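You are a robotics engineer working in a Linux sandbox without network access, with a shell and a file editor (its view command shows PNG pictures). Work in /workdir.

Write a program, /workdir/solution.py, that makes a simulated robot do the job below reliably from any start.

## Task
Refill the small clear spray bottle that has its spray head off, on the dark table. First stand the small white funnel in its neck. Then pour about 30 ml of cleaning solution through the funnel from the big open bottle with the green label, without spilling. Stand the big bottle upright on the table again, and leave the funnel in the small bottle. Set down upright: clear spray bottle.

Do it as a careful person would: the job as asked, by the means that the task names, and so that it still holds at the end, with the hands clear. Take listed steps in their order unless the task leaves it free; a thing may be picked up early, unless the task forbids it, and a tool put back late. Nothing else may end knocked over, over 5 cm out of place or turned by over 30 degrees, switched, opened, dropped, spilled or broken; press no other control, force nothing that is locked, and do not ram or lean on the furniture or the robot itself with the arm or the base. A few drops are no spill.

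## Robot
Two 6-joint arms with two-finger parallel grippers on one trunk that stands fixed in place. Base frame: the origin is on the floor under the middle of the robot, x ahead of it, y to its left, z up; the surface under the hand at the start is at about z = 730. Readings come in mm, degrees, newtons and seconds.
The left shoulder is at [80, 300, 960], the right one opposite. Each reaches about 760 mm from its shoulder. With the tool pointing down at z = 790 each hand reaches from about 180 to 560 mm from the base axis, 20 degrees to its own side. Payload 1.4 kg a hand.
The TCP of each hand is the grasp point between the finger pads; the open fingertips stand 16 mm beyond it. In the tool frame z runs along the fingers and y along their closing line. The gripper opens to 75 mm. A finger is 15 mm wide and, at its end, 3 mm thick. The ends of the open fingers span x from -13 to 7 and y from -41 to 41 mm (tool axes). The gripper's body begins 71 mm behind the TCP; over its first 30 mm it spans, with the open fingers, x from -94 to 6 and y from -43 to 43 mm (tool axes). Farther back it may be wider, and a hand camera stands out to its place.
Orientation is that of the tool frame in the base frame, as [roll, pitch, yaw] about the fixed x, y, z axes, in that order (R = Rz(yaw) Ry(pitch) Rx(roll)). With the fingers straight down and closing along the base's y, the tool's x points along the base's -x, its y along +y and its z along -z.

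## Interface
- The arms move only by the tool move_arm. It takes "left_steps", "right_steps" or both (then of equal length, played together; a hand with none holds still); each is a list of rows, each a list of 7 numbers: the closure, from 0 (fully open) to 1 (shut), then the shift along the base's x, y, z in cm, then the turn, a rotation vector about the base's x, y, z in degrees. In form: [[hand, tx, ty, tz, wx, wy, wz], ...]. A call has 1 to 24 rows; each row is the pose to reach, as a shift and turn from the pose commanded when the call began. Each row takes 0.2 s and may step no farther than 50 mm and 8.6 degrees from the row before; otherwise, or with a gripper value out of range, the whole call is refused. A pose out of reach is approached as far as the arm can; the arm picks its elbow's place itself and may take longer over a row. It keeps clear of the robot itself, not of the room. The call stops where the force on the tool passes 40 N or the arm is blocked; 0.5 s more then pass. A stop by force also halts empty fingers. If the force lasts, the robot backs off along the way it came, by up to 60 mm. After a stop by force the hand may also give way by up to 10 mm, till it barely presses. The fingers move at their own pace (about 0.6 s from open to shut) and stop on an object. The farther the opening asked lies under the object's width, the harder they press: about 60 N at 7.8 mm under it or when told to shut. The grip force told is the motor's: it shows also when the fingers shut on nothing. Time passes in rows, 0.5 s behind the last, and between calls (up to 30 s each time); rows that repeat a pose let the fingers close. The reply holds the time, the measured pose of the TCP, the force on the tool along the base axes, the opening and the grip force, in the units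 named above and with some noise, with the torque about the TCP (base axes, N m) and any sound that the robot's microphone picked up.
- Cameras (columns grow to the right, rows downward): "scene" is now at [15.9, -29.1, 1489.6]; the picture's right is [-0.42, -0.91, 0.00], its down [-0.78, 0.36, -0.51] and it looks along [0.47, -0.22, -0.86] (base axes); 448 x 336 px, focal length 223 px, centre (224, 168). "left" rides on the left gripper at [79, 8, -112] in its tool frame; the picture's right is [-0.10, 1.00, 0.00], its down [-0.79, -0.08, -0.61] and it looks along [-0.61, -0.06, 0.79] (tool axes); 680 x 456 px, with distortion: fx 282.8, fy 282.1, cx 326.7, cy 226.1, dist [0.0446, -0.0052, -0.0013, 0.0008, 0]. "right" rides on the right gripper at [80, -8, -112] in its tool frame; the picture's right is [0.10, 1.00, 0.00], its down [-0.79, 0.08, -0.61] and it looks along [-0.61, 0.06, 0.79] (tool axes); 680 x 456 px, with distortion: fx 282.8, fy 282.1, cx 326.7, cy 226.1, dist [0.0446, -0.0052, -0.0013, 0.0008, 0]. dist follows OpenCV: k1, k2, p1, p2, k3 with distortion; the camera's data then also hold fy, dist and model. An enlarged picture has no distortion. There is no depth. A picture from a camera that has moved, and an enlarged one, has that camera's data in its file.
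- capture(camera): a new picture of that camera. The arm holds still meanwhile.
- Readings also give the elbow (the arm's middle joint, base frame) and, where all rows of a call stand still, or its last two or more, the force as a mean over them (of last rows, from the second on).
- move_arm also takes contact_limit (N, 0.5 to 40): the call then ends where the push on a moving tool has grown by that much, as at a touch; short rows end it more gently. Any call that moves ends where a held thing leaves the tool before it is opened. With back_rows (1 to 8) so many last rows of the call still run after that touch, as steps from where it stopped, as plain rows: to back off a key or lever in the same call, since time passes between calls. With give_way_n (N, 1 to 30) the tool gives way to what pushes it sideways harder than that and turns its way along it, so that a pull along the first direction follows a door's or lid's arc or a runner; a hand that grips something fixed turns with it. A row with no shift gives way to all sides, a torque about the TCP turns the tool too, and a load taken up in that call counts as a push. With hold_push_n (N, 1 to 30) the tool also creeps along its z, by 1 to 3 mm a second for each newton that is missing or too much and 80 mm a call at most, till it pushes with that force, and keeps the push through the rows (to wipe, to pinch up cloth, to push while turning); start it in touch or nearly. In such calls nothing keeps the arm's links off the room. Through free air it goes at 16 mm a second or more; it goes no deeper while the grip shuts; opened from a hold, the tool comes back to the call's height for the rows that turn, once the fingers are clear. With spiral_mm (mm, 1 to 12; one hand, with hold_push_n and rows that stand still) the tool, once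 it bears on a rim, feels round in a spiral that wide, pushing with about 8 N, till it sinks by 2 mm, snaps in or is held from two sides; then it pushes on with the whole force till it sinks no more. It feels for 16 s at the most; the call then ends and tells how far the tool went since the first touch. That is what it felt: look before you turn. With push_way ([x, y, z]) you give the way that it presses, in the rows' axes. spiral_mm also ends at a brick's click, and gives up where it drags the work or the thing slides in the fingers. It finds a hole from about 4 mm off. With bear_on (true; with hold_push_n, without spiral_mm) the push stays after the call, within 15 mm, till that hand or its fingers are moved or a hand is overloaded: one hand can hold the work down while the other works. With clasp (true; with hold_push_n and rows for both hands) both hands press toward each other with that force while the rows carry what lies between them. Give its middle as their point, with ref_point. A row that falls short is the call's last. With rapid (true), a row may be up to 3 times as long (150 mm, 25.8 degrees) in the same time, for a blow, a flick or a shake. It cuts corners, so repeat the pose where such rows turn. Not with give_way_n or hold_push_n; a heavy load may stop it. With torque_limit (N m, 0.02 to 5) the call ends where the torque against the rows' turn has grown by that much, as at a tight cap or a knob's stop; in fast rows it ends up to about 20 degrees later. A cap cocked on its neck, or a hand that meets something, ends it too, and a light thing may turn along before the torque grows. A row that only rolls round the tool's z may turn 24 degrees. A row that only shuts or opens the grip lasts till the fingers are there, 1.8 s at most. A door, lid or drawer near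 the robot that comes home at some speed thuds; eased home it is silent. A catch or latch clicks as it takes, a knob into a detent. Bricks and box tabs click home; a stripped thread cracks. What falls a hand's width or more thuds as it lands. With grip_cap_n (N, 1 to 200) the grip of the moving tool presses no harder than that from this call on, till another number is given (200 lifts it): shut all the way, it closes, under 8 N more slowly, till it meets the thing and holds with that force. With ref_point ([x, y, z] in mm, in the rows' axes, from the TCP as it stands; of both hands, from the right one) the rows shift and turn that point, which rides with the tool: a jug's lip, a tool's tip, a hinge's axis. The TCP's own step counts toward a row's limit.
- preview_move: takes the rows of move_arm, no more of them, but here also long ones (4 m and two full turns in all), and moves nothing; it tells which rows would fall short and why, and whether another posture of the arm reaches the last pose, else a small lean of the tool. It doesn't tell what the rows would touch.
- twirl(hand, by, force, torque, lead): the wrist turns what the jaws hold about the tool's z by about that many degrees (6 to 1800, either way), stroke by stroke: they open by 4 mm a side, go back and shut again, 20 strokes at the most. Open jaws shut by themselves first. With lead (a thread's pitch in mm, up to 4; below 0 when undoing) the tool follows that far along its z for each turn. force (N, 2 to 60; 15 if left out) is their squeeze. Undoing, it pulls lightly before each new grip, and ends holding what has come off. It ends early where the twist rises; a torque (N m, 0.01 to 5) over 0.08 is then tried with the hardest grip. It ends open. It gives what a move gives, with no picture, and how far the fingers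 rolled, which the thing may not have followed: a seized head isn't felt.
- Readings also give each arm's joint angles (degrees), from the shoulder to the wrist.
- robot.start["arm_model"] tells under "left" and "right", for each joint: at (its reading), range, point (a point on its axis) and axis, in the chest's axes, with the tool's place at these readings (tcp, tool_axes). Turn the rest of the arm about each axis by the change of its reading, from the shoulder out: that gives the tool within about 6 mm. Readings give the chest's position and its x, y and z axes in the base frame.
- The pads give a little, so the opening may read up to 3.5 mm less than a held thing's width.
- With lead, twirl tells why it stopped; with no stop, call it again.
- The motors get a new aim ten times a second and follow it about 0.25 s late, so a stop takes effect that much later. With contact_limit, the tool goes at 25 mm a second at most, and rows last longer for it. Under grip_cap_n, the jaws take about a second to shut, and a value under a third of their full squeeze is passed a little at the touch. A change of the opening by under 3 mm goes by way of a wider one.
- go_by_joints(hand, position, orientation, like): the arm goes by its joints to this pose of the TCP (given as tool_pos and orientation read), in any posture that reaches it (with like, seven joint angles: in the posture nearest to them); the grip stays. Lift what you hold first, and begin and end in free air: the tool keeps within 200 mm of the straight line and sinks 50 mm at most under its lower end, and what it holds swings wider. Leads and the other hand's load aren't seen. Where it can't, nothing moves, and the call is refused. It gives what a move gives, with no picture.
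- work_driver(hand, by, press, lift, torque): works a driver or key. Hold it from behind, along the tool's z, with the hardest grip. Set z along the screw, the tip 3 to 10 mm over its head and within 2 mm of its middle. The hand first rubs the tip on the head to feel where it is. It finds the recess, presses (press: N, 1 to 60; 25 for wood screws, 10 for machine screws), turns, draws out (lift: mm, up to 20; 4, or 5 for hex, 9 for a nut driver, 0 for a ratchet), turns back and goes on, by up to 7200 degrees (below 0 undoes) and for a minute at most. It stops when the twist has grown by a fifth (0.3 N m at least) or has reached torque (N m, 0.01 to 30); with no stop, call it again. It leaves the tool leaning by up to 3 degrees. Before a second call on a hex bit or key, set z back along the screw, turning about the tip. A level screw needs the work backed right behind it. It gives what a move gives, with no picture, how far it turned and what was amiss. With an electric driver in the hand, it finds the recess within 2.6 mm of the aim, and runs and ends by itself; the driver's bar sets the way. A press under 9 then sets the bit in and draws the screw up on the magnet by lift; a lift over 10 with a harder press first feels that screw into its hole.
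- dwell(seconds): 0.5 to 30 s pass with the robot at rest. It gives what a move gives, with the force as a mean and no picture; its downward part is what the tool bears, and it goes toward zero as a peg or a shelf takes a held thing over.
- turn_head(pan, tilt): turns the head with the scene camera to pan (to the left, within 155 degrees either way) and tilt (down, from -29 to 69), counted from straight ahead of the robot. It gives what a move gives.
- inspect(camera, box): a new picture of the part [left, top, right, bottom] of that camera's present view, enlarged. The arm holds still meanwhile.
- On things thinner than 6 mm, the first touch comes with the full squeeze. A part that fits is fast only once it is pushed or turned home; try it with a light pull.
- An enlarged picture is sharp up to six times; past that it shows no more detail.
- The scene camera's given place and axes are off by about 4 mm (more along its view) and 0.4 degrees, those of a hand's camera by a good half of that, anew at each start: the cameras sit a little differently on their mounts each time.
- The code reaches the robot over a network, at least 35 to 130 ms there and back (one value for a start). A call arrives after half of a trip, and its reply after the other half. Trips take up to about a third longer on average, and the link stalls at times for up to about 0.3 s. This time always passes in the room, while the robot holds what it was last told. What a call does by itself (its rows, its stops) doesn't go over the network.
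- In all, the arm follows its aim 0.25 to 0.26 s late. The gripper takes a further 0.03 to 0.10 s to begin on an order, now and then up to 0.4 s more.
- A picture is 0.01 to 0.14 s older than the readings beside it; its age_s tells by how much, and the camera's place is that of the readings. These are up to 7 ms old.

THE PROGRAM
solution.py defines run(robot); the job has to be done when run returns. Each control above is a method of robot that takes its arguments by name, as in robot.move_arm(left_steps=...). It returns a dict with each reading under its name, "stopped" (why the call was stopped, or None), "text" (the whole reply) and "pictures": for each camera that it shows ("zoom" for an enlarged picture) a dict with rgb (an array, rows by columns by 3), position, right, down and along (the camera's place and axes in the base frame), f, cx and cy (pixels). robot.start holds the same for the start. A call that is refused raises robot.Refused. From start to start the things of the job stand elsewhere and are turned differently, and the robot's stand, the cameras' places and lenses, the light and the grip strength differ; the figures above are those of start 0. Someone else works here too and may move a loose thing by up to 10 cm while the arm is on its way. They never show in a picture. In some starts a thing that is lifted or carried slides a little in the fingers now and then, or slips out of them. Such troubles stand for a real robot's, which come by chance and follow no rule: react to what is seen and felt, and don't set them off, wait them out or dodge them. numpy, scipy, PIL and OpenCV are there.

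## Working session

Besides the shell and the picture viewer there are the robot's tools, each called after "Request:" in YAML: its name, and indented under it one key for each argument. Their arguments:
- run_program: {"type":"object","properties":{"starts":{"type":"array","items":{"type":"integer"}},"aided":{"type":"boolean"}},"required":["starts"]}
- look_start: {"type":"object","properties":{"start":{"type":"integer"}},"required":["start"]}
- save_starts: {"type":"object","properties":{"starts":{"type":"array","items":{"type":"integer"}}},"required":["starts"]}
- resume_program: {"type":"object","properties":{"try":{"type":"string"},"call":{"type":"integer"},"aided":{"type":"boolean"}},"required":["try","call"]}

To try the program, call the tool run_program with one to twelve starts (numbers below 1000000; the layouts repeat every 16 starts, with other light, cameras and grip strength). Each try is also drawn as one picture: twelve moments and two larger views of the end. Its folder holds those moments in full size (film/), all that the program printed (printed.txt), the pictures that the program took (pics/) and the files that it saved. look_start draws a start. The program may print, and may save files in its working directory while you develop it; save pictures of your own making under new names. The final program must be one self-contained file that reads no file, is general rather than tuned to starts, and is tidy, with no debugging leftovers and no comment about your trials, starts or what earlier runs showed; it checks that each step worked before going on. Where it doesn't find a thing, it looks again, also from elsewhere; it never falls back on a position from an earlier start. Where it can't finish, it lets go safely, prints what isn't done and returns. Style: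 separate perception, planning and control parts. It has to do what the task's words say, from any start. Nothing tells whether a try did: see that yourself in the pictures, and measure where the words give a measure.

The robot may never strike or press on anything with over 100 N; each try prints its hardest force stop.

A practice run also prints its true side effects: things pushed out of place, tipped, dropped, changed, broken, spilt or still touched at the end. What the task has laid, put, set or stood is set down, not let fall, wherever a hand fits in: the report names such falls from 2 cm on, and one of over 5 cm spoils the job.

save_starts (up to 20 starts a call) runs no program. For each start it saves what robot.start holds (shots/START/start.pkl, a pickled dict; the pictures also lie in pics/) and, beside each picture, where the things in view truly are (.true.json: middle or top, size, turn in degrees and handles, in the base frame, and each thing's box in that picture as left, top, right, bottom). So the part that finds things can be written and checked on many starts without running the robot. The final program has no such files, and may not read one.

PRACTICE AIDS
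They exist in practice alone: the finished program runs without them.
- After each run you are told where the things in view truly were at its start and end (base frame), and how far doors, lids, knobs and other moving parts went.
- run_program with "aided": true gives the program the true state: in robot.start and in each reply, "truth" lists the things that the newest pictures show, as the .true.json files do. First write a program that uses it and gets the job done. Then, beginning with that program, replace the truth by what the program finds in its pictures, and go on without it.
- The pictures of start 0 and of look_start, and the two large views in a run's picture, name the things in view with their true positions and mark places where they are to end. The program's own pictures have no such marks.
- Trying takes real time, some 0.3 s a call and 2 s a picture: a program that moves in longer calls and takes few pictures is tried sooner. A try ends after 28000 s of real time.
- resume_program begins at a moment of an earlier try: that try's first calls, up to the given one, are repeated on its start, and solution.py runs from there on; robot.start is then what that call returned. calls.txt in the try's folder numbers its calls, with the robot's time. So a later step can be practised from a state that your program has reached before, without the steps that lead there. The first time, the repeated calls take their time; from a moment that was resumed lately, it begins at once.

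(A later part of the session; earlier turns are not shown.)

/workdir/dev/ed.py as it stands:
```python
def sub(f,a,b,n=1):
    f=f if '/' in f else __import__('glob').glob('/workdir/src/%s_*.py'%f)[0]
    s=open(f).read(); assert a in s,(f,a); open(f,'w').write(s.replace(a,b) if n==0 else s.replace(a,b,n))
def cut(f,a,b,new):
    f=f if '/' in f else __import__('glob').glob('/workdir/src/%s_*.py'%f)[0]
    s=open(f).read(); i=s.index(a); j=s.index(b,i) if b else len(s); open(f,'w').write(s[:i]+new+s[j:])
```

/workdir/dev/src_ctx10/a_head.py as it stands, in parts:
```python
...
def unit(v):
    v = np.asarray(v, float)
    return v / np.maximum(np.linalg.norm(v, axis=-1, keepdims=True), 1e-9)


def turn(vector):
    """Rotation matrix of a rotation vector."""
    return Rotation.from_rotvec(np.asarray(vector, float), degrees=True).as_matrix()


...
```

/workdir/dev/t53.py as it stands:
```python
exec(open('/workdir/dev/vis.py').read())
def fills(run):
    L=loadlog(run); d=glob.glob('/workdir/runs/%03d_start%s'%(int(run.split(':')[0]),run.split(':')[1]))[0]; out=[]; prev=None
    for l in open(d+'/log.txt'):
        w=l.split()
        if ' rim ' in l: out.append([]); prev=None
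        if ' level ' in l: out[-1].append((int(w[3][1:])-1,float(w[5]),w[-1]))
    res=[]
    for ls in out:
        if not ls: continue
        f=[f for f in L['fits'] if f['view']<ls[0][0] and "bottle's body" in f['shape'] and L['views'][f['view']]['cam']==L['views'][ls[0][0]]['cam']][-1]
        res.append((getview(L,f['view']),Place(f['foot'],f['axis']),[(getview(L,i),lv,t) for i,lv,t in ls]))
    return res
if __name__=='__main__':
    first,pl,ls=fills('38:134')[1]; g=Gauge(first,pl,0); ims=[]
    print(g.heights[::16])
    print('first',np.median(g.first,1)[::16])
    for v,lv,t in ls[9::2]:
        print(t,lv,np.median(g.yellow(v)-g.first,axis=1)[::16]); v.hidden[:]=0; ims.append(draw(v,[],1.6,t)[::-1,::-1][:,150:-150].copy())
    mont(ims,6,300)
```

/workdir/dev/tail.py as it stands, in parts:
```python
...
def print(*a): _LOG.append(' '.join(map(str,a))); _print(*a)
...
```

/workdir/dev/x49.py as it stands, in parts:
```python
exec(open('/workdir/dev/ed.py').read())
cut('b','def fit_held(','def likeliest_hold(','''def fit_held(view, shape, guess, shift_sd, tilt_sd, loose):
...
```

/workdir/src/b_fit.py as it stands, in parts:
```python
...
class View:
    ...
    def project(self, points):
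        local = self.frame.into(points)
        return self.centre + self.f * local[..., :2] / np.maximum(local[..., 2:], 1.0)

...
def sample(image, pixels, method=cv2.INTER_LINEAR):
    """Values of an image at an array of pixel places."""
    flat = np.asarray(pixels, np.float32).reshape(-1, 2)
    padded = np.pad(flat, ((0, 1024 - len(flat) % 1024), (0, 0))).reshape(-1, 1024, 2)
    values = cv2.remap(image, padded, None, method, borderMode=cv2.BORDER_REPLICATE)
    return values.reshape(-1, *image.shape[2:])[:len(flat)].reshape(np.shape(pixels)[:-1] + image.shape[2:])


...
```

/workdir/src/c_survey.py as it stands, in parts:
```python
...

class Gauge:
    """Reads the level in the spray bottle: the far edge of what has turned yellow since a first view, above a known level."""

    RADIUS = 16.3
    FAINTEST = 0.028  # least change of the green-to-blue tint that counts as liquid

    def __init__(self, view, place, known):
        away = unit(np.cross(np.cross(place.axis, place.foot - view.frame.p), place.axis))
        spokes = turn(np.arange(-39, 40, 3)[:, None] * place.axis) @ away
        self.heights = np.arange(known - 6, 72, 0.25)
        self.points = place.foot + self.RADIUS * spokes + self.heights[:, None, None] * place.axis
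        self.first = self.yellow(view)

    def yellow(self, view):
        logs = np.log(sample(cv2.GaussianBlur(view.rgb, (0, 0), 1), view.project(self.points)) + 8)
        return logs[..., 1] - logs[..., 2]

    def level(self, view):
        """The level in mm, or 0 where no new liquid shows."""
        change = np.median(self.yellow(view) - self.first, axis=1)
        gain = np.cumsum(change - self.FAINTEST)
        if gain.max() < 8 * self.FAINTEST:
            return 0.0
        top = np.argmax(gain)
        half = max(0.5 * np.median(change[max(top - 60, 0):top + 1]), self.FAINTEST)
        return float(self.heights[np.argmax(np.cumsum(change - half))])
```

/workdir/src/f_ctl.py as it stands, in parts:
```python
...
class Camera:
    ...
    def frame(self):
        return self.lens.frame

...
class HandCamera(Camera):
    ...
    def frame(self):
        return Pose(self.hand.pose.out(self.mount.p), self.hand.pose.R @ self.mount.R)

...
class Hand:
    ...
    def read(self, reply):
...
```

```bash
cd /workdir && cat src/f_ctl.py; cat dev/tail.py
```

```text
# ======================================================================================
# Control
# ======================================================================================

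class Trouble(Exception):
    """A step didn't work out."""
    attempts = 1  # how many of the job's attempts it uses up


class Impasse(Trouble):
    """No way on can be seen, and trying again is unlikely to find one."""
    attempts = 4


# How far each joint's command has to lead before friction lets the joint move,
# and how far the joint gives to a torque (degrees to the newton metre).
FRICTION_LEAD = np.array([0.19, 0.48, 0.38, 0.30, 0.24, 0.21])
COMPLIANCE = np.array([0.8, 0.8, 0.8, 7.3, 7.3, 7.3])
SWINGS = (-50, -30, -14, 14, 30, 50)  # by which a held thing may have turned between the pads


class Camera:
    """Takes enlarged pictures of a place; frame() tells where the camera is."""

    def __init__(self, rig, name):
        picture = rig.robot.start["pictures"][name]
        self.rig, self.name, self.lens = rig, name, View(picture)
        self.bend = picture.get("dist", [0.0])[0]

    def frame(self):
        return self.lens.frame

    def pixels(self, points):
        local = self.frame().into(points)
        flat = local[:, :2] / np.maximum(local[:, 2:], 1.0)
        return self.lens.centre + self.lens.f * flat * (1 + self.bend * np.minimum(np.sum(flat ** 2, 1, keepdims=True), 3))

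    def picture(self, box):
        box = [int(round(edge)) for edge in box]
        return self.placed(View(self.rig.robot.inspect(camera=self.name, box=box)["pictures"]["zoom"]))

    def zoom(self, points=None, margin=0.0):
        """A picture of some points and a margin round them, or of the whole view."""
        size = np.array(self.lens.size, float)
        middle, half = size / 2, size / 2
        if points is not None:
            pixels = self.pixels(points)
            low, high = np.clip(pixels.min(0), 0, size), np.clip(pixels.max(0), 0, size)
            margin *= self.lens.f / max(self.frame().into(points.mean(0))[2], 60)
            half = size * np.clip(((high - low + 2 * margin) / size).max(), 1 / 6, 1) / 2
            middle = np.clip((low + high) / 2, half, size - half)
        return self.rig.masked(self.picture((*(middle - half), *(middle + half))), self.name)

    def panorama(self, points, overview):
        """One large picture of some points, joined from pictures enlarged four times."""
        size = np.array(self.lens.size)
        tile, pixels = size // 4, np.clip(self.pixels(points), 0, size)
        counts = np.clip(np.ceil(np.ptp(pixels, axis=0) / tile), 1, 4).astype(int)
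        corner = np.clip((pixels.min(0) + pixels.max(0) - counts * tile) // 2, 0, size - counts * tile)
        corners = [[corner + tile * (column, row) for column in range(counts[0])] for row in range(counts[1])]
        tiles = [[self.picture((*low, *(low + tile))) for low in row] for row in corners]
        return self.rig.masked(joined(tiles, overview), self.name)

    def sight(self, shape, guess, reach, others=()):
        """Where a thing is that should be within reach of a guess; others are (shape, place) of what may hide it."""
        for _ in range(2):
            view = self.zoom(shape.surface(guess), 0.8 * reach + 3)
            hide_nearer(view, others, guess)
            sighting = locate(view, shape, guess, reach)
            if sighting.good or (reach <= 10 and sighting.will_do(shape)):
                return sighting.place
            reach += 20
        raise Trouble(f"the {shape.name} isn't where it was")

    def placed(self, view):
        self.lens.frame = view.frame
        return view


class HandCamera(Camera):
    def __init__(self, rig, hand):
        super().__init__(rig, hand.side)
        self.hand, self.calibrated = hand, False
        self.mount = Pose(hand.pose.into(self.lens.frame.p), hand.pose.R.T @ self.lens.frame.R)

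    def frame(self):
        return Pose(self.hand.pose.out(self.mount.p), self.hand.pose.R @ self.mount.R)

    def placed(self, view):
        view.frame = self.frame()
        return view

    def calibrate(self):
        """Corrects the camera's place on the hand by where it sees the fingertips."""
        tips = Fingertips(self.hand.pose, self.hand.opening)
        view = self.zoom(tips.points, 12)
        view.hidden[:] = 0
        sighting = fit(view, tips, search(view, tips, tips.place, 7)[0], tips.place, 2.0, 0.001, loose=1.5)
        if sighting.match > 0.6:
            self.mount = self.mount.shifted((tips.place.foot - sighting.place.foot) @ self.hand.pose.R)
            self.calibrated = True


@dataclass
class Load:
    """A held thing: its place in the tool's frame and its weight in N.

    It goes back to its origin by the poses of way_back, the last first, and by the posture above.
    """
    shape: Shape
    held: Place
    origin: Place
    above: np.ndarray
    way_back: tuple = ()
    weight: float = 0.0
    uses: int = 0  # how often a step has been begun with this grip


class Hand:
    """One arm and its gripper. Commands lead each joint by its friction and by its sag under a load."""

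    def __init__(self, rig, side):
        self.rig, self.side = rig, side
        self.arm = Arm(rig.robot.start, side)
        self.read(rig.robot.start)
        self.aim, self.command = self.pose, self.joints
        self.leads = np.array([-FRICTION_LEAD, FRICTION_LEAD])
        self.closure = 0.0
        self.load = None
        self.camera = HandCamera(rig, self)

    def read(self, reply):
        self.pose = Pose(np.array(reply[f"{self.side}_tool_pos"], float),
                         Rotation.from_euler("xyz", reply[f"{self.side}_orientation"], degrees=True).as_matrix())
        rounded = np.array(reply[f"{self.side}_joint angles"], float)[JOINTS]
        self.joints = self.arm.solve([self.pose], rounded)[0][0]
        self.opening = float(reply[f"{self.side}_opening"])
        self.grip_force = float(reply[f"{self.side}_grip_force"])
        self.force = np.array(reply[f"{self.side}_wrist_force"], float)

    def send(self, poses, closures=None, **options):
        """Plays one row for each pose. Where the robot won't go on, the hand goes back a little the way it came."""
        if not poses[0].near(self.aim, 45, 8):
            self.send([self.aim.toward(poses[0], part) for part in np.linspace(0, 1, 13)[1:]])
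        way = [self.aim, *poses]
        reply = self.rows(poses, closures or [self.closure] * len(poses), **options)
        if reply["stopped"]:
            raise Trouble(str(reply["stopped"]))
        if "out of reach" in reply["text"]:
            self.rows([next((pose for pose in way if pose.near(self.pose, 40, 7)), self.pose)], [self.closure])
            self.command = self.joints
            raise Trouble(f"the {self.side} arm can't go on")

    def rows(self, poses, closures, **options):
        rows = [[float(value) for value in (closure, *(pose.p - self.aim.p) / 10, *turn_vector(pose.R @ self.aim.R.T))]
                for pose, closure in zip(poses, closures)]
        reply = self.rig.take(self.rig.robot.move_arm(**{f"{self.side}_steps": rows}, **options))
        self.aim, self.closure = poses[-1], closures[-1]
        if reply["stopped"] or "out of reach" in reply["text"]:
            self.aim, self.command = self.pose, self.joints
        return reply

    def sag(self, path):
        """How far the held thing's weight bends each joint in some postures."""
        if self.load is None:
            return np.zeros_like(path)
        p, R, pivots, axes = self.arm.chain(path)
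        lever = (p + R @ self.load.held.at(0.35 * self.load.shape.height))[:, None] - pivots
        return COMPLIANCE * np.sum(np.cross(lever / 1000, -self.load.weight * UP) * axes, -1)

    def play(self, path, learn=True):
        """One call through a few postures. With learn, the leads are corrected by how it ended."""
        start, anchor, way, commands = self.joints, self.joints, np.zeros(6), [self.command]
        for joints, sag in zip(path, self.sag(path)):
            moving = np.abs(joints - anchor) > 0.06
            way, anchor = np.where(moving, np.sign(joints - anchor), way), np.where(moving, joints, anchor)
            led = np.clip(anchor + np.where(way > 0, self.leads[1], self.leads[0]) - sag, *(self.arm.limits + [0.3, -0.3]).T)
            commands.append(np.where(way != 0, led, commands[-1]))
        self.send(self.arm.poses(commands[1:]))
        self.command, lag = commands[-1], anchor - self.joints
        if np.abs(lag).max() > 5:
            raise Trouble(f"the {self.side} arm lags behind")
        if learn:
            concerned = np.array([way < 0, way > 0]) | (np.abs(anchor - start) > 3)
            self.leads += np.where(concerned & (np.abs(lag) > 0.08), np.clip(0.6 * lag, -1.0, 1.0), 0)

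    def follow(self, path, speed=150.0, learn=True):
        """Goes along a path of joint angles, easing in and out; speed is the hand's, in mm/s."""
        path = np.vstack([self.joints, path])
        p, R = self.arm.chain(path)[:2]
        steps = np.maximum(np.linalg.norm(np.diff(p, axis=0), axis=1),
                           6 * np.linalg.norm(turn_vector(R[1:] @ R[:-1].transpose(0, 2, 1)), axis=1))
        bends = np.abs(np.diff(path, axis=0)).max(1) * np.interp(self.arm.slack(path[1:]), (10, 40), (8, 2.5))
        run = np.r_[0, np.cumsum(np.maximum(steps, bends) + 1e-6)]
        rows = run[-1] / (0.2 * min(speed, 170))
        calls = int(rows / 18) + 1
        count = min(int(np.ceil(1.2 * rows / calls)) + 1, 24)
        pace = np.minimum(np.minimum(np.arange(count) + 1, count - np.arange(count) - 0.5), 3.0)
        for call in range(calls):
            marks = (call + np.cumsum(pace) / pace.sum()) * run[-1] / calls
            self.play(np.array([np.interp(marks, run, column) for column in path.T]).T, learn)

    def go(self, pose, speed=60.0, learn=True):
        """Goes straight to a pose, or nearly to one that is just out of reach."""
        path = straight(self.arm, [self.pose, self.arm.within_reach(pose, self.joints)], self.joints)
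        if path is None:
            raise Trouble(f"the {self.side} arm can't reach {np.round(pose.p)}")
        self.follow(path[1:], speed, learn)

    def creep(self, shift):
        """Goes on by a few millimetres. A joint that keeps its way keeps its lead, so the hand doesn't jerk."""
        step = self.arm.solve([self.pose.shifted(shift)], self.joints)[0][0] - self.joints
        onward = step * (self.command - self.joints - self.leads.mean(0)) > 0
        turned_back = self.joints + step + 0.8 * np.where(step > 0, self.leads[1], self.leads[0])
        command = np.where(onward, self.command + step, np.where(np.abs(step) > 0.04, turned_back, self.command))
        self.send(self.arm.poses(np.linspace(self.command, command, 4)[1:]))
        self.command = command

    def set_opening(self, opening, rows=2, force=None):
        closures = np.linspace(self.closure, np.clip(1 - opening / FULL_OPENING, 0, 1), rows + 1)[1:]
        options = {} if force is None else {"grip_cap_n": force}
        self.send([self.aim] * rows, list(closures), **options)

    def load_place(self):
        return self.load.held.out_of(self.pose)

    def holds(self):
        return self.load is not None and self.opening > 2 * self.load.shape.radius - 8

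    def check_load(self, view=None, strict=True):
        """Looks how the held thing lies in the fingers now. Returns its place. Unless strict, it need only be felt."""
        shape, guess = self.load.shape, self.load_place()
        view = view or self.camera.zoom(shape.surface(guess), 10)
        sightings = [fit_held(view, shape, guess, 4, 6, loose) for loose in (2.5, 8.0, 1.0)]
        if max(sighting.match for sighting in sightings) < 0.65:
            swung = [self.load.held.out_of(self.pose.turned(angle * self.pose.R[:, 1], self.pose.p)) for angle in SWINGS]
            sightings += [fit_held(view, shape, place, 6, 8, 8.0) for place in swung]
        sighting = likeliest_hold(sightings, guess, self.pose.p)
        if not self.holds() or (strict and not sighting.will_do(shape)):
            raise Trouble(f"the {shape.name} isn't in the fingers as it should be")
        if sighting.will_do(shape):
            self.load.held = sighting.place.into(self.pose)
        return self.load_place()

    def notice_slide(self):
        """Whether the held thing's top has clearly moved in the fingers. Only then is its new place taken."""
        held, top = self.load.held, self.load.shape.height
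        self.check_load(strict=False)
        if np.linalg.norm(self.load.held.at(top) - held.at(top)) < 6.0:
            self.load.held = held
        return self.load.held is not held

    def drift(self, pose, vertical):
        """How far things will seem to shift on the way to a pose, as the hand leans by as much as the vertical seems to."""
        way = pose.p - self.pose.p
        return turn(turn_between(vertical, UP)) @ way - way

    def pose_for(self, place):
        """The tool's pose that brings the held thing to a place."""
        now = self.load_place()
        return self.pose.turned(turn_between(now.axis, place.axis), now.foot).shifted(place.foot - now.foot)


class Rig:
    """The robot: two hands and the head's camera."""

    def __init__(self, robot):
        self.robot, self.time = robot, 0.0
        self.hands = {side: Hand(self, side) for side in ("left", "right")}
        self.head = Camera(self, "scene")

    def take(self, reply):
        for hand in self.hands.values():
            hand.read(reply)
        self.time = float(reply["t"])
        return reply

    def wait(self, seconds):
        self.take(self.robot.dwell(seconds=seconds))

    def other(self, hand):
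        return self.hands[OTHER[hand.side]]

    def turn_head(self, pan, tilt):
        self.take(self.robot.turn_head(pan=float(pan), tilt=float(tilt)))
        return self.head.zoom()

    def masked(self, view, camera):
        """Marks what the robot itself hides in a view."""
        view.hide(np.array([[x, y, z] for x, y, z in np.stack(np.meshgrid(*np.transpose(BEAM)), -1).reshape(-1, 3)]))
        for hand in self.hands.values():
            margin = 1.5 if camera == hand.side else 6.0
            for hull in finger_hulls(hand.opening):
                view.hide(hand.pose.out(hull), margin)
            if camera != hand.side:
                centres, radii = hand.arm.balls(hand.joints, hand_balls(hand.opening))
                view.hide_balls(centres[0][radii > 11.9], radii[radii > 11.9] + margin)
        return view


# ---- dev instrumentation ----
import pickle as _pk, time as _time, traceback as _tb, json as _json
np.set_printoptions(suppress=True,precision=1,linewidth=200)
_FITS=[]; _CALLS=[]; _TRUTH={}; _NOW=[0.0]; _VIEWS=[]
def _pack(view):
    if not hasattr(view,'_id'):
        view._id=len(_VIEWS)
        _VIEWS.append(dict(jpg=cv2.imencode('.jpg',view.rgb[:,:,::-1].astype('u1'),[cv2.IMWRITE_JPEG_QUALITY,96,cv2.IMWRITE_JPEG_SAMPLING_FACTOR,cv2.IMWRITE_JPEG_SAMPLING_FACTOR_444])[1],p=view.frame.p,R=view.frame.R,f=view.f,centre=view.centre,call=len(_CALLS),t=_NOW[0],cam=_CALLS[-1][1].get('camera') if _CALLS else None))
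    _VIEWS[view._id]['hidden']=cv2.imencode('.png',view.hidden)[1]
    return view._id
_fit=fit
def fit(view,shape,start,prior,*a,**k):
    r=_fit(view,shape,start,prior,*a,**k)
    _FITS.append(dict(view=_pack(view),hidden=cv2.imencode('.png',view.hidden)[1],shape=shape.name,tips=getattr(shape,'points',None),start=(start.foot,start.axis),prior=(prior.foot,prior.axis),a=a,k=k,foot=r.place.foot,axis=r.place.axis,seen=r.seen,match=r.match,truth=dict(_TRUTH)))
    return r
_masked=Rig.masked
def _z(self,*a,**k):
    v=_masked(self,*a,**k); _pack(v); return v
Rig.masked=_z
class _Proxy:
    def __init__(s,r): s._r=r; s.start=r.start; s.Refused=r.Refused; s._see(r.start)
    def _see(s,r):
        _NOW[0]=r.get('t',_NOW[0])
        for t in r.get('truth',[]): _TRUTH[t['name']]=t
    def __getattr__(s,n):
        def call(**k):
            r=getattr(s._r,n)(**k); s._see(r)
            _CALLS.append((n,k,{a:b for a,b in r.items() if a!='pictures'}))
            extra=[l for l in r['text'].split('\n') if not l.startswith(('left_','right_','chest','head','t:','taken')) and 'joints allow' not in l and 'times; it has' not in l]
            if extra or r['stopped']: print('   [%d %s]'%(len(_CALLS),n),r['stopped'],extra)
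            return r
        return call
_LOG=[]; _print=print
def print(*a): _LOG.append(' '.join(map(str,a))); _print(*a)
def dbg(*a): _LOG.append(' '.join(map(str,['%5.1f #%d f%d v%d'%(_NOW[0],len(_CALLS),len(_FITS),len(_VIEWS))]+[round(float(x),2) if isinstance(x,(float,np.floating)) else x for x in a])))
def truth(n):
    t=_TRUTH.get({'F':'small white funnel','S':'white-topped spray bottle','B':'solution bottle'}[n]); return t and {k:v for k,v in t.items() if k not in('name','size')}
def _tr(n):
    t=truth(n); return '' if not t else '%s%s t%d'%(n,[int(x) for x in t['centre']],t['tilt'])
def _wrap(cls,name,after):
    f=getattr(cls,name)
    def g(self,*a,**k):
        r=f(self,*a,**k); after(self,r,*a,**k); return r
    setattr(cls,name,g)
def _pl(p): return '%s %s'%(p.foot,np.degrees(p.axis[:2]))
def _sm(): return 's%.2f m%.2f'%(_FITS[-1]['seen'],max(f['match'] for f in _FITS[-3:]))+(' (rigid %.2f cone %.2f body %.2f)'%tuple(f['match'] for f in _FITS[-3:]) if "bottle's body" in _FITS[-1]['shape'] else '')
_K={'funnel':'F','solution bottle':'B'}
_wrap(Job,'survey',lambda s,r: dbg('survey',[(a.name,b.foot[:2].round().tolist()) for a,b in s.scene.things]))
_wrap(Camera,'sight',lambda s,r,shape,*a: dbg('sight',s.name,shape.name,_pl(r),_sm(),_tr(_K.get(shape.name,'S'))))
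_wrap(Hand,"check_load",lambda s,r,*a,**k: dbg('held',s.load.held.at(57 if s.load.shape is FUNNEL else 78),np.degrees(s.load.held.axis),_sm(),'open',s.opening,s.grip_force,'| at',r.at(s.load.shape.height/2),'t%.1f'%angle_between(r.axis,UP),_tr(_K[s.load.shape.name])))
_wrap(Job,"funnel_and_bottle",lambda s,r,*a,**k: dbg('tip',upright_frame(r[1].place,94).into(r[0].foot),'a%.1f'%(upright_frame(r[1].place,94).into(r[0].foot)@unit(np.cross(a[0].pose.R[:,1],UP))),'small',_pl(r[1].place),_sm(),_tr('S')))
_wrap(Hand,'go',lambda s,r,pose,*a,**k: np.linalg.norm(s.pose.p-pose.p)>7 and dbg('   go err',s.pose.p-pose.p,turn_vector(s.pose.R@pose.R.T)))
_wrap(Gauge,'level',lambda s,r,v: dbg('level',r,_tr('B')))
_wrap(Job,'bring_to_funnel',lambda s,r,h,p: dbg('rim',r.p,np.degrees(r.R[:2,2]),_tr('F'),'centre-rim',h.load_place().at(78)-r.p))
_wrap(HandCamera,'calibrate',lambda s,r: dbg('calibrate',s.calibrated,s.mount.p,_sm()))
_wrap(Job,'travel',lambda s,r,h,q: dbg('travel',h.side,h.pose.p,'lag',h.joints-q))
def _how(c):
    if not isinstance(c,Choice): return c
    return '%.0f %s'%(c.score,str(c.how if not isinstance(c.how,tuple) else c.how[2:] or c.how).replace('np.int64',''))
_wrap(Job,'plan',lambda s,r,f,*a: dbg('plan',r and [_how(c) for c in r]))
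_wrap(Job,'move_origin',lambda s,r,l,m: dbg('move origin','%.0f'%m.score,m.how))
class _Replay:
    """Serves the first calls from an earlier try's log (for resume_program)."""
    def __init__(s,r,run,n):
        import glob
        d='/workdir/runs/'+run; L=_pk.load(open(d+'/log.pkl','rb'))
        def pic(f): p=_json.load(open(f[:-4]+'.json')); p['rgb']=cv2.imread(f)[:,:,::-1]; return p
        s._r=r; s.Refused=r.Refused; s.start=dict(L['start'],pictures={c:pic(d+'/pics/000_%s.png'%c) for c in('left','right','scene')})
        s._calls=L['calls'][:n]; s._pics=sorted(glob.glob(d+'/pics/*_zoom.png')); s._pic=pic; s._aims={}
    def __getattr__(s,n):
        if not s._calls: return getattr(s._r,n)
        def call(**k):
            name,kk,r=s._calls.pop(0); assert name==n,(name,n,len(s._calls)); r=dict(r,pictures={})
            if n=='inspect': r['pictures']['zoom']=s._pic(s._pics.pop(0))
            for side,h in _RIG[0].hands.items():
                a=s._aims.setdefault(side,h.aim)
                if side+'_steps' in kk:
                    row=kk[side+'_steps'][-1]; s._aims[side]=Pose(a.p+10*np.array(row[1:4]),turn(row[4:])@a.R)
                if not s._calls:
                    assert n=='inspect'
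                    print('replayed; aim off by',np.linalg.norm(h.aim.p-s._aims[side].p).round(2)); h.aim=s._aims[side]
            return r
        return call
_RIG=[]; _wrap(Rig,'__init__',lambda s,r,*a: _RIG.append(s))
_run=run
def run(robot):
    t0=_time.time()
    if 'REPLAY' in globals(): robot=_Replay(robot,*REPLAY)
    try: _run(_Proxy(robot))
    except SystemError: pass
    except Exception: print(_tb.format_exc())
    _pk.dump(dict(fits=_FITS,views=_VIEWS,calls=_CALLS,truth=_TRUTH,start={a:b for a,b in robot.start.items() if a!='pictures'}),open('log.pkl','wb'))
    open('log.txt','w').write('\n'.join(_LOG)+'\n')
    print('real %.0f cpu %.0f'%(_time.time()-t0,_time.process_time()))
```

```bash
cd /workdir && cat > /tmp/e1.py <<'EOF'
exec(open('/workdir/dev/ed.py').read())
cut('c','class Gauge:',None,'''class Gauge:
    """Reads the level in the spray bottle: the far edge of what has turned yellow since a first view, above a known level."""

    RADIUS = 16.3
    FAINTEST = 0.028  # least change of the green-to-blue tint that counts as liquid

    def __init__(self, view, place, known):
        away = unit(np.cross(np.cross(place.axis, place.foot - view.frame.p), place.axis))
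        spokes = turn(np.arange(-39, 40, 3)[:, None] * place.axis) @ away
        self.heights = np.arange(known - 6, 72, 0.25)
        self.beginnings = np.count_nonzero(self.heights <= 1.3 * known)
        self.points = place.foot + self.RADIUS * spokes + self.heights[:, None, None] * place.axis
        self.first = self.yellow(view)

    def yellow(self, view):
        logs = np.log(sample(cv2.GaussianBlur(view.rgb, (0, 0), 1), view.project(self.points)) + 8)
        return logs[..., 1] - logs[..., 2]

    def stretch(self, excess):
        """The stretch of heights with the greatest sum that begins about the known level, as a slice."""
        sums = np.r_[0, np.cumsum(excess)]
        gains = np.triu(sums - sums[:self.beginnings, None])
        return slice(*np.unravel_index(np.argmax(gains), gains.shape))

    def level(self, view):
        """The level in mm, or 0 where no new liquid shows."""
        change = np.median(self.yellow(view) - self.first, axis=1)
        liquid = change[self.stretch(change - self.FAINTEST)]
        if np.sum(liquid - self.FAINTEST) < 8 * self.FAINTEST:
            return 0.0
        half = max(0.5 * np.median(liquid[-60:]), self.FAINTEST)
        return float(self.heights[self.stretch(change - half).stop - 1])
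''')
EOF
python3 /tmp/e1.py
cat > dev/t54.py <<'EOF'
import sys
src=open('/workdir/dev/t53.py').read().split("if __name__")[0]
exec(src)
for run in sys.argv[1:]:
    try: F=fills(run)
    except Exception as e: print(run,'ERR',repr(e)); continue
    known=0
    for first,pl,ls in F:
        g=Gauge(first,pl,known)
        new=[g.level(v) for v,lv,t in ls]
        print(run,'known',known,' '.join('%g'%lv if abs(n-lv)<0.6 else '%g>%g'%(lv,n) for n,(v,lv,t) in zip(new,ls)))
        known=max(ls[-1][1],known)
EOF
ls runs | tail -60 | tr '\n' ' '; python3 dev/t54.py $(ls -d runs/03[5-8]_start* | sed 's/runs\/0//; s/_start/:/')
```

```text
015_start30 015_start31 016_start8 017_start8 018_start8 019_start8 020_start41 020_start43 021_start41 021_start43 022_start45 022_start54 022_start57 024_start45 025_start45 026_start54 027_start50 027_start59 027_start70 027_start73 028_start66 028_start67 028_start75 028_start76 029_start76 030_start76 031_start76 032_start76 033_start80 033_start81 033_start84 033_start85 033_start87 033_start90 033_start94 033_start95 034_start81 034_start85 034_start94 034_start95 035_start102 035_start105 035_start107 035_start108 035_start111 035_start97 035_start98 035_start99 036_start116 036_start123 037_start117 037_start124 038_start128 038_start129 038_start130 038_start131 038_start132 038_start133 038_start134 038_start135 35:102 known 0 0 0 0 0 0 0 0 0 4.25 7.5 11.75 19.5 23.75 28.5 32.25
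35:105 known 0 0 0 0 0 0 0 0 0 0>5.75 6 10 15.5 21.75 27.5 33.25
35:107 known 0 0 0 0 0 0 0 0 0 0 0>5 8.5 12.75 18.25 25 30 35.75
35:108 known 0 0 0 0 0 0 0 0 0 0 0 0 0 0 0 0 2.25 8.75 14.75 20 26 29.5
35:111 known 0 0 0 0 0 0 0 0 0 0 0 9.25 14.5>15.5 19.25 26.5 33.75 37
35:97 known 0 0 0 0 0 0 0 0 0 0 0 7.75 10.5 16.5 23.5 27.75>26.5 33.75
35:98 known 0 0 0 0 0 0 0 0 0 0 0 4>2.75 9.25 12 20.5 27.5 31.25
35:99 known 0 0 0 0 0 0 0 0 0 0 5 12.25 18 24 29.75 34.25
36:116 known 0 0 0 0 0 0 0 0 0 4.25>5.75 5>3.5 7.75 11 17.75 20.5 27.75 31.5
36:123 known 0 0 0 0 0 0 0 0 0 -1.75 1.25 9.25 16.5 22 26.5 31.25
37:117 known 0 0 0 0 0 0 0 0 0 0 0 0 0 0 0 0 0 0 0 8.75 11.75 15.5 21.5 27.25 33 37
37:124 known 0 0 0 0 0 0 0 0 0 0 0 0 0 0 4.25 6.75 13.25 19.75 25.25 28.25 28.25 28.25 28.25 28.25 28.25 28.25 28.75 30.5 34.5 37
38:128 known 0 0 0 0 0 0 0 0 0 0 4.5 8.25 15.25 21.5 26.25 31
38:129 known 0 0 0 0 0 0 0 0 0 0 0 6.25 8.5 15.5 19.75 25.25 31.25
38:130 known 0 0 0 0 0 0 0 0 0 0 0 0 6.75 13.75 16.5 22.75 27.5 32.25
38:131 known 0 0 0 0 0 0 0 0 0 0 0 7.5 13.75 18 21.5 25.75 32.5 35
38:132 known 0 0 0 0 0 0 0 0 0 0 -0.25 7.25 8.75 11.5 20 24.75 30 34
38:133 known 0 0 0 0 0 0 0 0 0 0 0 8 12.5 18.75 27.5 30.5
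38:134 known 0 0 0 0 0 0 5.25 12.25 12.5 12.75 12.75 12.75 12 12.75 14 16.75 21.25 28.25 28.25 28.25 28.25 28.25 28.25 28.25 28 28 28 28 28 28 28 28 28 28 28 28 28.75 28.5 28.5 28.5 28.5 28.5 28.5 28.5 28.5 28.5
38:134 known 28.5 0 0 0 0 0 0 0 0 0 0 0 0 0 0 0>33.25 0>37 -6>41 -6>48.5 -6>54.5 59 66
38:135 known 0 0 0 0 0 0 0 0 0>3.75 5.25 11.75 18.5 24.5 27.5 32
```

```bash
cd /workdir && cat src/e_plan.py
```

```text
YAWS = np.arange(-180, 180, 15)
OTHER = {"left": "right", "right": "left"}


def park_posture(arm, pitch=60):
    """The hand high and drawn back, out of the head's view of the table."""
    pose = Pose(np.array([225.0, 295.0 if arm.side == "left" else -295.0, 1090.0]), tool_axes(0, 60))
    return arm.solve([pose.turned([0, pitch - 60, 0], pose.out([-44, 0, -165]))])[0][0]


def upright_frame(place, height=0.0):
    return Pose(place.at(height), turn(turn_between(UP, place.axis)))


def path_score(space, path, level_axis):
    """How good a path of joint angles is: roomy, short, and with a tool's level_axis well above level."""
    p, R = space.arm.chain(path)[:2]
    leeways, rises = space.arm.leeway(path), np.ones(1) if level_axis is None else (R @ level_axis)[:, 2]
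    if leeways.min() < min(*leeways[[0, -1]], 12) - 2 or rises.min() < min(np.cos(np.radians(68)), rises[0] - 0.02):
        return -np.inf
    gaps, run = space.gap(path), np.r_[0, np.cumsum(np.linalg.norm(np.diff(p, axis=0), axis=1))]
    wanted = np.minimum(np.minimum(gaps[0] + 0.15 * run, gaps[-1] + 0.15 * (run[-1] - run)), ROOMY + 10)
    return np.min(gaps - wanted) - 0.01 * run[-1] if gaps.min() > min(*gaps[[0, -1]] - 3, 10) else -np.inf


def route(space, start, goal, level_axis=None):
    """A clear path of joint angles to a goal posture, or None. Detours are tried only where the plain ways fail."""
    def by_way_of(postures, up, down):
        stations = [up[-1], *postures, down[-1]]
        return np.vstack([up, *map(joint_line, stations, stations[1:]), down[::-1]])

    arm = space.arm
    first, last = arm.poses([start, goal])
    lifts = [(straight(arm, [first, first.shifted(early * UP)], start), straight(arm, [last, last.shifted(late * UP)], goal))
             for early, late in ((0, 0), (60, 60), (0, 70), (70, 0), (130, 130))]
    lifts = [(up, down) for up, down in lifts if up is not None and down is not None]
    plain = [straight(arm, [first, last], start)] + [by_way_of(hub, *lift) for lift in lifts for hub in ([], [park_posture(arm)])]
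    asides = (start + goal) / 2 + np.random.default_rng(0).uniform(-1, 1, (40, 6)) * (25, 30, 30, 35, 25, 30)
    for paths in (plain, (by_way_of([aside], *lift) for aside in asides for lift in lifts[:2])):
        scored = [(path_score(space, path, level_axis), path) for path in paths if path is not None and np.abs(path[-1] - goal).max() < 1]
        score, path = max(scored, key=lambda pair: pair[0], default=(-np.inf, None))
        if score > -np.inf:
            return path
    return None


def way_out(space, pose):
    """A pose a little back or up from one among the things, where the hand has most room; or None."""
    ways = [UP] if space.held is not None else [-pose.R[:, 2], unit(UP - pose.R[:, 2]), UP]
    for distances in ((45, 65), (25, 35)):
        courses = [[pose.shifted(distance * way) for distance in distances] for way in ways]
        room = space.rate(courses)[0]
        if room.max() > -50:
            return courses[np.argmax(room)][-1]
    return None


def sight_gap(scene, eye, place, heights):
    """How clear the view of a thing is, in front of it and behind it, where the dark table should be."""
    targets = np.array([place.at(height) for height in heights])
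    ends = eye + (targets - eye) * ((eye[2] - TABLE_Z) / np.maximum(eye[2] - targets[:, 2:], 10))
    front = gap_to_things(scene.things, np.linspace(eye, targets, 24)).min() - 20
    behind = min(gap_to_things(scene.things, np.linspace(targets, ends, 12)).min() - 20, depth_inside(scene.table, ends[:, :2]).min() - 20)
    if len(scene.litter):
        behind = min(behind, 0.5 * (cKDTree(scene.litter).query(np.linspace(targets, ends, 12)[6:, :, :2])[0].min() - 28))
    return min(front, 0) + 0.25 * np.clip(behind, -30, 0)


def backed(pose, back, rise):
    """A tool's pose, drawn back along the fingers and raised."""
    return pose.shifted(rise * UP - back * pose.R[:, 2])


def tool_yaw(pose):
    return yaw_of(pose.R[:, 1]) - 90


@dataclass
class Grip:
    """How a hand takes a thing: its heading and pitch as if the thing stood, the height on the thing and the place on the pads."""
    yaw: float
    pitch: float
    height: float
    pad: tuple

    def pose(self, place, back=0.0, rise=0.0):
        """The tool's pose on the thing, or backed off from it."""
        frame = upright_frame(place, self.height)
        R = frame.R @ tool_axes(self.yaw, self.pitch)
        return backed(Pose(frame.p - R @ self.pad, R), back, rise)

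    def held(self):
        return standing((0, 0)).into(self.pose(standing((0, 0))))


def held_axes(held):
    """The axes of a held thing in the tool's frame: ahead, along the fingers' closing line, and its own."""
    ahead = unit(np.cross([0, 1, 0], held.axis))
    return np.c_[ahead, np.cross(held.axis, ahead), held.axis]


def carrying_pose(held, place, yaw):
    """The pose of a tool that heads along yaw and has a held thing at a place."""
    R = upright_frame(place).R @ turn(yaw * UP) @ held_axes(held).T
    return Pose(place.foot - R @ held.foot, R)


@dataclass
class Choice:
    """A rated way to do a step, with the postures of its course."""
    score: float
    how: object
    postures: np.ndarray

    @property
    def posture(self):
        return self.postures[0]


def ranked(space, options, courses, liking):
    """The options whose courses leave room enough, the best first."""
    choices = [Choice(min(gap, ROOMY) + liking(option), option, postures)
               for option, gap, postures in zip(options, *space.rate(courses)) if gap > space.least_gap]
    return sorted(choices, key=lambda choice: -choice.score)


def pair_score(first, second):
    return min(first.score, second.score) + 0.2 * (first.score + second.score)


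def swing(arm, place, yaw):
    """By how much a heading differs from the way that the arm points to a place."""
    return abs((yaw - yaw_of(place.foot - arm.base) + 180) % 360 - 180)


def looking_pose(eye, target, yaw, dip, distance, over):
    """The tool's pose whose camera looks at a target along yaw and dip, with the fingers steeper by over."""
    R = tool_axes(yaw, dip + over)
    return Pose(target - distance * tool_axes(yaw, dip)[:, 2] - R @ eye, R)


def plan_vantage(spaces, eyes, spot):
    """(side, choice) for a free hand to look down on a spot of the table, best not from the head's side; or None."""
    views = [(yaw, dip) for yaw in YAWS for dip in (55, 65, 78)]
    plans = [(side, choice) for side, space in spaces.items() if space.held is None
             for choice in ranked(space, views, [[looking_pose(eyes[side], spot, *view, 400, 27)] for view in views],
                                  lambda view: 0.1 * min(angle_between(heading(view[0]), spot * [1, 1, 0]), 70) - 0.1 * view[1])]
    return max(plans, key=lambda plan: plan[1].score, default=None)


# ---- The funnel ----

FUNNEL_APPROACH = ((80.0, 40.0), (30.0, 27.0), (10.0, 13.0), (0.0, 0.0))  # back along the fingers, and up
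SEATING_PITCHES = (70, 62, 80, 55, 48, 40)  # with steeper ones the funnel would hide the neck from the hand's camera


def funnel_grips(funnel, pitches):
    """Grips on two opposite points of the rim."""
    if funnel.upright:
        return [Grip(yaw, pitch, 57.0 if pitch < 90 else 61.0, (-4, 0, 0)) for pitch in pitches for yaw in YAWS]
    return [Grip(yaw_of(funnel.axis) + roll, pitch, 57.0, (-4, 0, 5))
            for pitch in pitches for roll in np.array([-20, -10, 0, 10, 20]) + (0 if pitch < 90 else 180)]


def plan_funnel_pick(space, eye, pitches):
    scene, funnel = space.scene.without(FUNNEL), space.scene.place_of(FUNNEL)
    grips = funnel_grips(funnel, pitches)
    courses = [[grip.pose(funnel, *step) for step in FUNNEL_APPROACH] for grip in grips]
    return ranked(replace(space, scene=scene), grips, courses, lambda grip: (
        sight_gap(scene, grip.pose(funnel).out(eye), funnel, (10, 57))
        - 0.25 * abs(grip.pitch - 68) - 0.04 * swing(space.arm, funnel, tool_yaw(grip.pose(funnel)))))


def plan_funnel_seating(space, eye, held):
    """Headings from which a held funnel goes into the neck while the hand's camera sees its spout.

    Each course begins so far back that the camera sees the spray bottle down to its foot.
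    """
    forward, _, upward = held_axes(held)[2]
    if forward < 0.05 or upward > -0.4:
        return []
    scene, small = space.scene.without(FUNNEL, SMALL), space.scene.place_of(SMALL)
    stations = ((SMALL.height + 33, max(SMALL.radius + (eye[0] - 6 - 190 * forward) / upward, 0)), (SMALL.height + 33, 0), (SEAT, 0))
    courses = {yaw: [carrying_pose(held, Place(small.at(height) - back * heading(yaw), small.axis), yaw)
                     for height, back in stations] for yaw in YAWS}
    return ranked(replace(space, scene=scene), YAWS, list(courses.values()), lambda yaw: (
        min(sight_gap(scene, pose.out(eye), small, (10, 50, 94)) for pose in courses[yaw][:2]) - 0.04 * swing(space.arm, small, yaw)))


def plan_seating(spaces, eyes):
    """(side, pick, seating) to bring the funnel straight to the spray bottle, or None."""
    plans = [(side, pick, seating) for side, space in spaces.items() for pitch in SEATING_PITCHES
             for pick in plan_funnel_pick(space, eyes[side], [pitch])[:1]
             for seating in plan_funnel_seating(space, eyes[side], pick.how.held())[:1]]
    return max(plans, key=lambda plan: pair_score(*plan[1:]), default=None)


def moved(place, shift, yaw):
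    """A thing's place after a turn about the upright line through its middle, and a shift."""
    axis = turn(yaw * UP) @ place.axis
    return Place(place.at(30) + shift - 30 * axis, axis)


def plan_funnel_shift(spaces, eyes):
    """(side, pick, move) to put a funnel that is hard to get at in a better place first, or None.

    A move's way is a shift and a turn; its posture is that above the new place.
    """
    picks = [(side, pick) for side, space in spaces.items()
             for pick in plan_funnel_pick(space, eyes[side], range(-30, 210, 10))[:2]]
    for side, pick in sorted(picks, key=lambda pair: -pair[1].score):
        scene, funnel = spaces[side].scene.without(FUNNEL), spaces[side].scene.place_of(FUNNEL)
        held, middle = pick.how.held(), funnel.at(30) * [1, 1, 0]
        spots = [np.array([x, y, 0.0]) for x in range(270, 500, 55) for y in range(-275, 300, 55)]
        spots = [spot for spot in spots if depth_inside(scene.table, spot[:2]) > 90 and is_free(scene, spot, 75)]
        spots = sorted(spots, key=lambda spot: np.linalg.norm(spot - middle) + np.linalg.norm(spot[:2] - scene.place_of(SMALL).foot[:2]) / 3)
        moves = [(spot - middle, yaw) for spot in spots[:24] for yaw in ([0] if funnel.upright else YAWS[::2])]
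        turned = {move[1]: pick.how.pose(funnel).turned(move[1] * UP, middle) for move in moves}
        courses = [[turned[yaw].shifted(shift + rise * UP) for rise in (60, 5)] for shift, yaw in moves]
        space = replace(spaces[side], scene=scene, held=thing_balls(FUNNEL, held))
        plans = []
        for move in ranked(space, moves, courses, lambda move: -0.03 * np.linalg.norm(move[0]) - 0.02 * abs(move[1]))[:60]:
            then = scene.including(FUNNEL, moved(funnel, *move.how))
            seating = plan_seating({name: replace(other, scene=then) for name, other in spaces.items()}, eyes)
            plans += [(move.score + pair_score(*seating[1:]), move)] if seating else []
            if len(plans) > 3:
                break
        if plans:
            return side, pick, max(plans, key=lambda plan: plan[0])[1]
    return None


def is_free(scene, spot, radius):
    """Whether the table is bare within a radius of a spot."""
    point = np.array([[spot[0], spot[1], TABLE_Z]])
    return gap_to_things(scene.things, point)[0] > radius and np.all(np.linalg.norm(scene.litter - spot[:2], axis=1) > radius - 15)


# ---- The big bottle ----

BIG_HOLDS = ((25, 78), (33, 74), (18, 88), (25, 100), (33, 100), (25, 110), (17, 108), (10, 110))  # the hand's pitch, and its height
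BIG_APPROACH = ((60.0, 55.0), (55.0, 20.0), (22.0, 8.0), (0.0, 0.0))
BIG_LIFT = ((0.0, 25.0), (15.0, 70.0), (55.0, 120.0))
LIP_RADIUS = 10.4


def big_scout(grip, place):
    """A pose above the bottle's height from which the hand's camera sees all of it."""
    return Pose(place.at(175) - 150 * heading(grip.yaw), tool_axes(grip.yaw, 46))


def plan_big_pick(space):
    scene, big = space.scene.without(BIG), space.scene.place_of(BIG)
    grips = [Grip(yaw, pitch, height, (-3, 0, 0)) for pitch, height in BIG_HOLDS for yaw in np.arange(-180, 180, 5)]
    grips = [grip for grip in grips if swing(space.arm, big, grip.yaw) < 90]
    courses = [[big_scout(grip, big)] + [grip.pose(big, *step) for step in BIG_APPROACH + BIG_LIFT] for grip in grips]
    return ranked(replace(space, scene=scene), grips, courses, lambda grip: (
        -0.3 * abs(grip.pitch - 27) - 0.3 * max(grip.height - 80, 0) - 0.05 * swing(space.arm, big, grip.yaw)))


def plan_standing(space, held, place, yaw):
    """Moves (shift, turn) from the bottle's old place and the hand's old heading with which it can be stood down.

    The bottle may have turned in the fingers, so the old place may be out of reach.
    """
    inset = min(depth_inside(space.scene.table, place.foot[:2]) - 1, 60)
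    shifts = [np.zeros(3)] + [distance * heading(way) for distance in (12, 25, 40, 70, 110, 160) for way in YAWS[::2]]
    moves = [(shift, by) for shift in shifts for by in (0, -12, 12, -24, 24)
             if depth_inside(space.scene.table, (place.foot + shift)[:2]) > inset]
    poses = [carrying_pose(held, Place(place.foot + shift, UP), yaw + by) for shift, by in moves]
    courses = [[backed(pose, *step) for step in BIG_LIFT[::-1]] + [pose] for pose in poses]
    return ranked(replace(space, hand=hand_balls(FULL_OPENING)), moves, courses,
                  lambda move: -0.8 * np.linalg.norm(move[0]) - 0.5 * abs(move[1]))


@dataclass
class Pour:
    """The way that the bottle tips, and by how much that differs from the heading of the hand on it."""
    yaw: float
    skew: float

    TILTS = (55, 65, 74, 80, 88)
    HEIGHTS = (80, 56, 42, 35, 30)  # of the lip over the funnel's rim
    SHORT = (20, 8, 1, 0, 2)  # of the lip before the funnel's middle; a thin stream curls back under the lip

    def pose(self, held, rim, tilt, shift=(0, 0, 0)):
        """The tool's pose for a tilt; rim is the funnel's upright frame, shift is (onward, left, up)."""
        in_tool = held_axes(held) @ turn(self.skew * UP)
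        way = rim.R @ turn(self.yaw * UP)
        R = way @ turn([0, tilt, 0]) @ in_tool.T
        lip = np.array([-np.interp(tilt, self.TILTS, self.SHORT), 0, np.interp(tilt, self.TILTS, self.HEIGHTS)])
        return Pose(rim.p + way @ (lip + shift) - R @ (held.at(BIG.height) + LIP_RADIUS * in_tool[:, 0]), R)

    def peek(self, held, rim):
        """A pose near the pour from which the hand's camera sees past the bottle to the funnel."""
        return self.pose(held, rim, 60, (32, 1.3 * self.skew - 112 * np.sign(self.skew), 20))

    def entry(self, held, rim):
        """The poses from the peek on to a tilt at which nothing runs out yet."""
        return [self.pose(held, rim, 64, (0, 0, 25)), self.pose(held, rim, 70)]

    def course(self, held, rim):
        return [self.peek(held, rim)] + self.entry(held, rim) + [self.pose(held, rim, tilt) for tilt in (78, 87)]


def plan_pours(space, eye, held):
    ready = space.scene.place_of(READY)
    rim = upright_frame(ready, READY.height)
    pours = [Pour(yaw, skew) for skew in (-45, -37, -28, -15, 15, 28, 37, 45) for yaw in YAWS]
    return ranked(space, pours, [pour.course(held, rim) for pour in pours], lambda pour: (
        0.5 * sight_gap(space.scene.without(READY), pour.peek(held, rim).out(eye), ready, (10, 60)) - 0.1 * abs(abs(pour.skew) - 30)))


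def plan_lookout(space, eye, load):
    """Poses from which the free hand's camera sees the liquid rise; load holds the big bottle's balls."""
    scene, ready = space.scene, space.scene.place_of(READY)
    middle = ready.at(40)
    views = [(yaw, dip, distance, over) for yaw in YAWS for dip in (20, 28, 36) for distance in (270, 340, 420, 520) for over in (20, 32)]
    eyes = np.array([middle - distance * tool_axes(yaw, dip)[:, 2] for yaw, dip, distance, _ in views])
    lines = np.linspace(eyes[:, None], [ready.at(height) for height in (5, 40, 75)], 24)
    free = gap_to_balls(np.vstack([load, space.other_arm]), lines).min((0, 2)) - 22
    near = np.linalg.norm(eyes - space.arm.base, axis=1) < 720
    options = [(looking_pose(eye, middle, yaw, dip, distance, over), 0.5 * min(gap, 12) - 0.02 * distance - 0.4 * dip - 0.1 * over)
               for (yaw, dip, distance, over), gap, in_reach in zip(views, free, near) if in_reach and gap > 0]
    space = replace(space, hand=space.hand + [0, 0, 0, 10])
    choices = ranked(space, options, [[option[0]] for option in options],
                     lambda option: option[1] + 15 + sight_gap(scene.without(READY), option[0].out(eye), ready, (10, 50)))
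    return [choice for choice in choices if space.gap(choice.posture[None])[0] > 18]


def carrying(space, held):
    return replace(space, scene=space.scene.without(BIG), hand=hand_balls(2 * BIG.radius), held=thing_balls(BIG, held), target=READY)


def plan_filling(spaces, eyes):
    """(side, pick, pour, the other hand's lookout) with a clear way between them, or None."""
    plans = []
    for side, space in spaces.items():
        picks = {(pick.how.pitch, pick.how.height): pick for pick in plan_big_pick(space)[::-1]}
        for pick in picks.values():
            held = pick.how.held()
            plans += [(side, pick, pour) for pour in plan_pours(carrying(space, held), eyes[side], held)[:4]]
    for side, pick, pour in sorted(plans, key=lambda plan: -pair_score(*plan[1:]))[:10]:
        space, held, watcher = spaces[side], pick.how.held(), spaces[OTHER[side]]
        load = np.vstack([thing_balls(BIG, held.out_of(pose)) for pose in space.arm.poses(pour.postures[2:])])
        taking, pouring = (space.arm.body(choice.postures, space.hand) for choice in (pick, pour))
        lookouts = plan_lookout(replace(watcher, other_arm=np.vstack([pouring, load])), eyes[OTHER[side]], load)
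        lookouts = [lookout for lookout in lookouts if replace(watcher, other_arm=taking).gap(lookout.postures)[0] > 18]
        for lookout in lookouts[:9:2]:
            watched = replace(space, other_arm=watcher.arm.body(lookout.posture, watcher.hand))
            if route(watched, park_posture(space.arm), pick.posture) is not None and route(
                    replace(carrying(watched, held), target=None), pick.postures[-1], pour.posture, held.axis) is not None:
                return side, pick, pour, lookout
    return None
```

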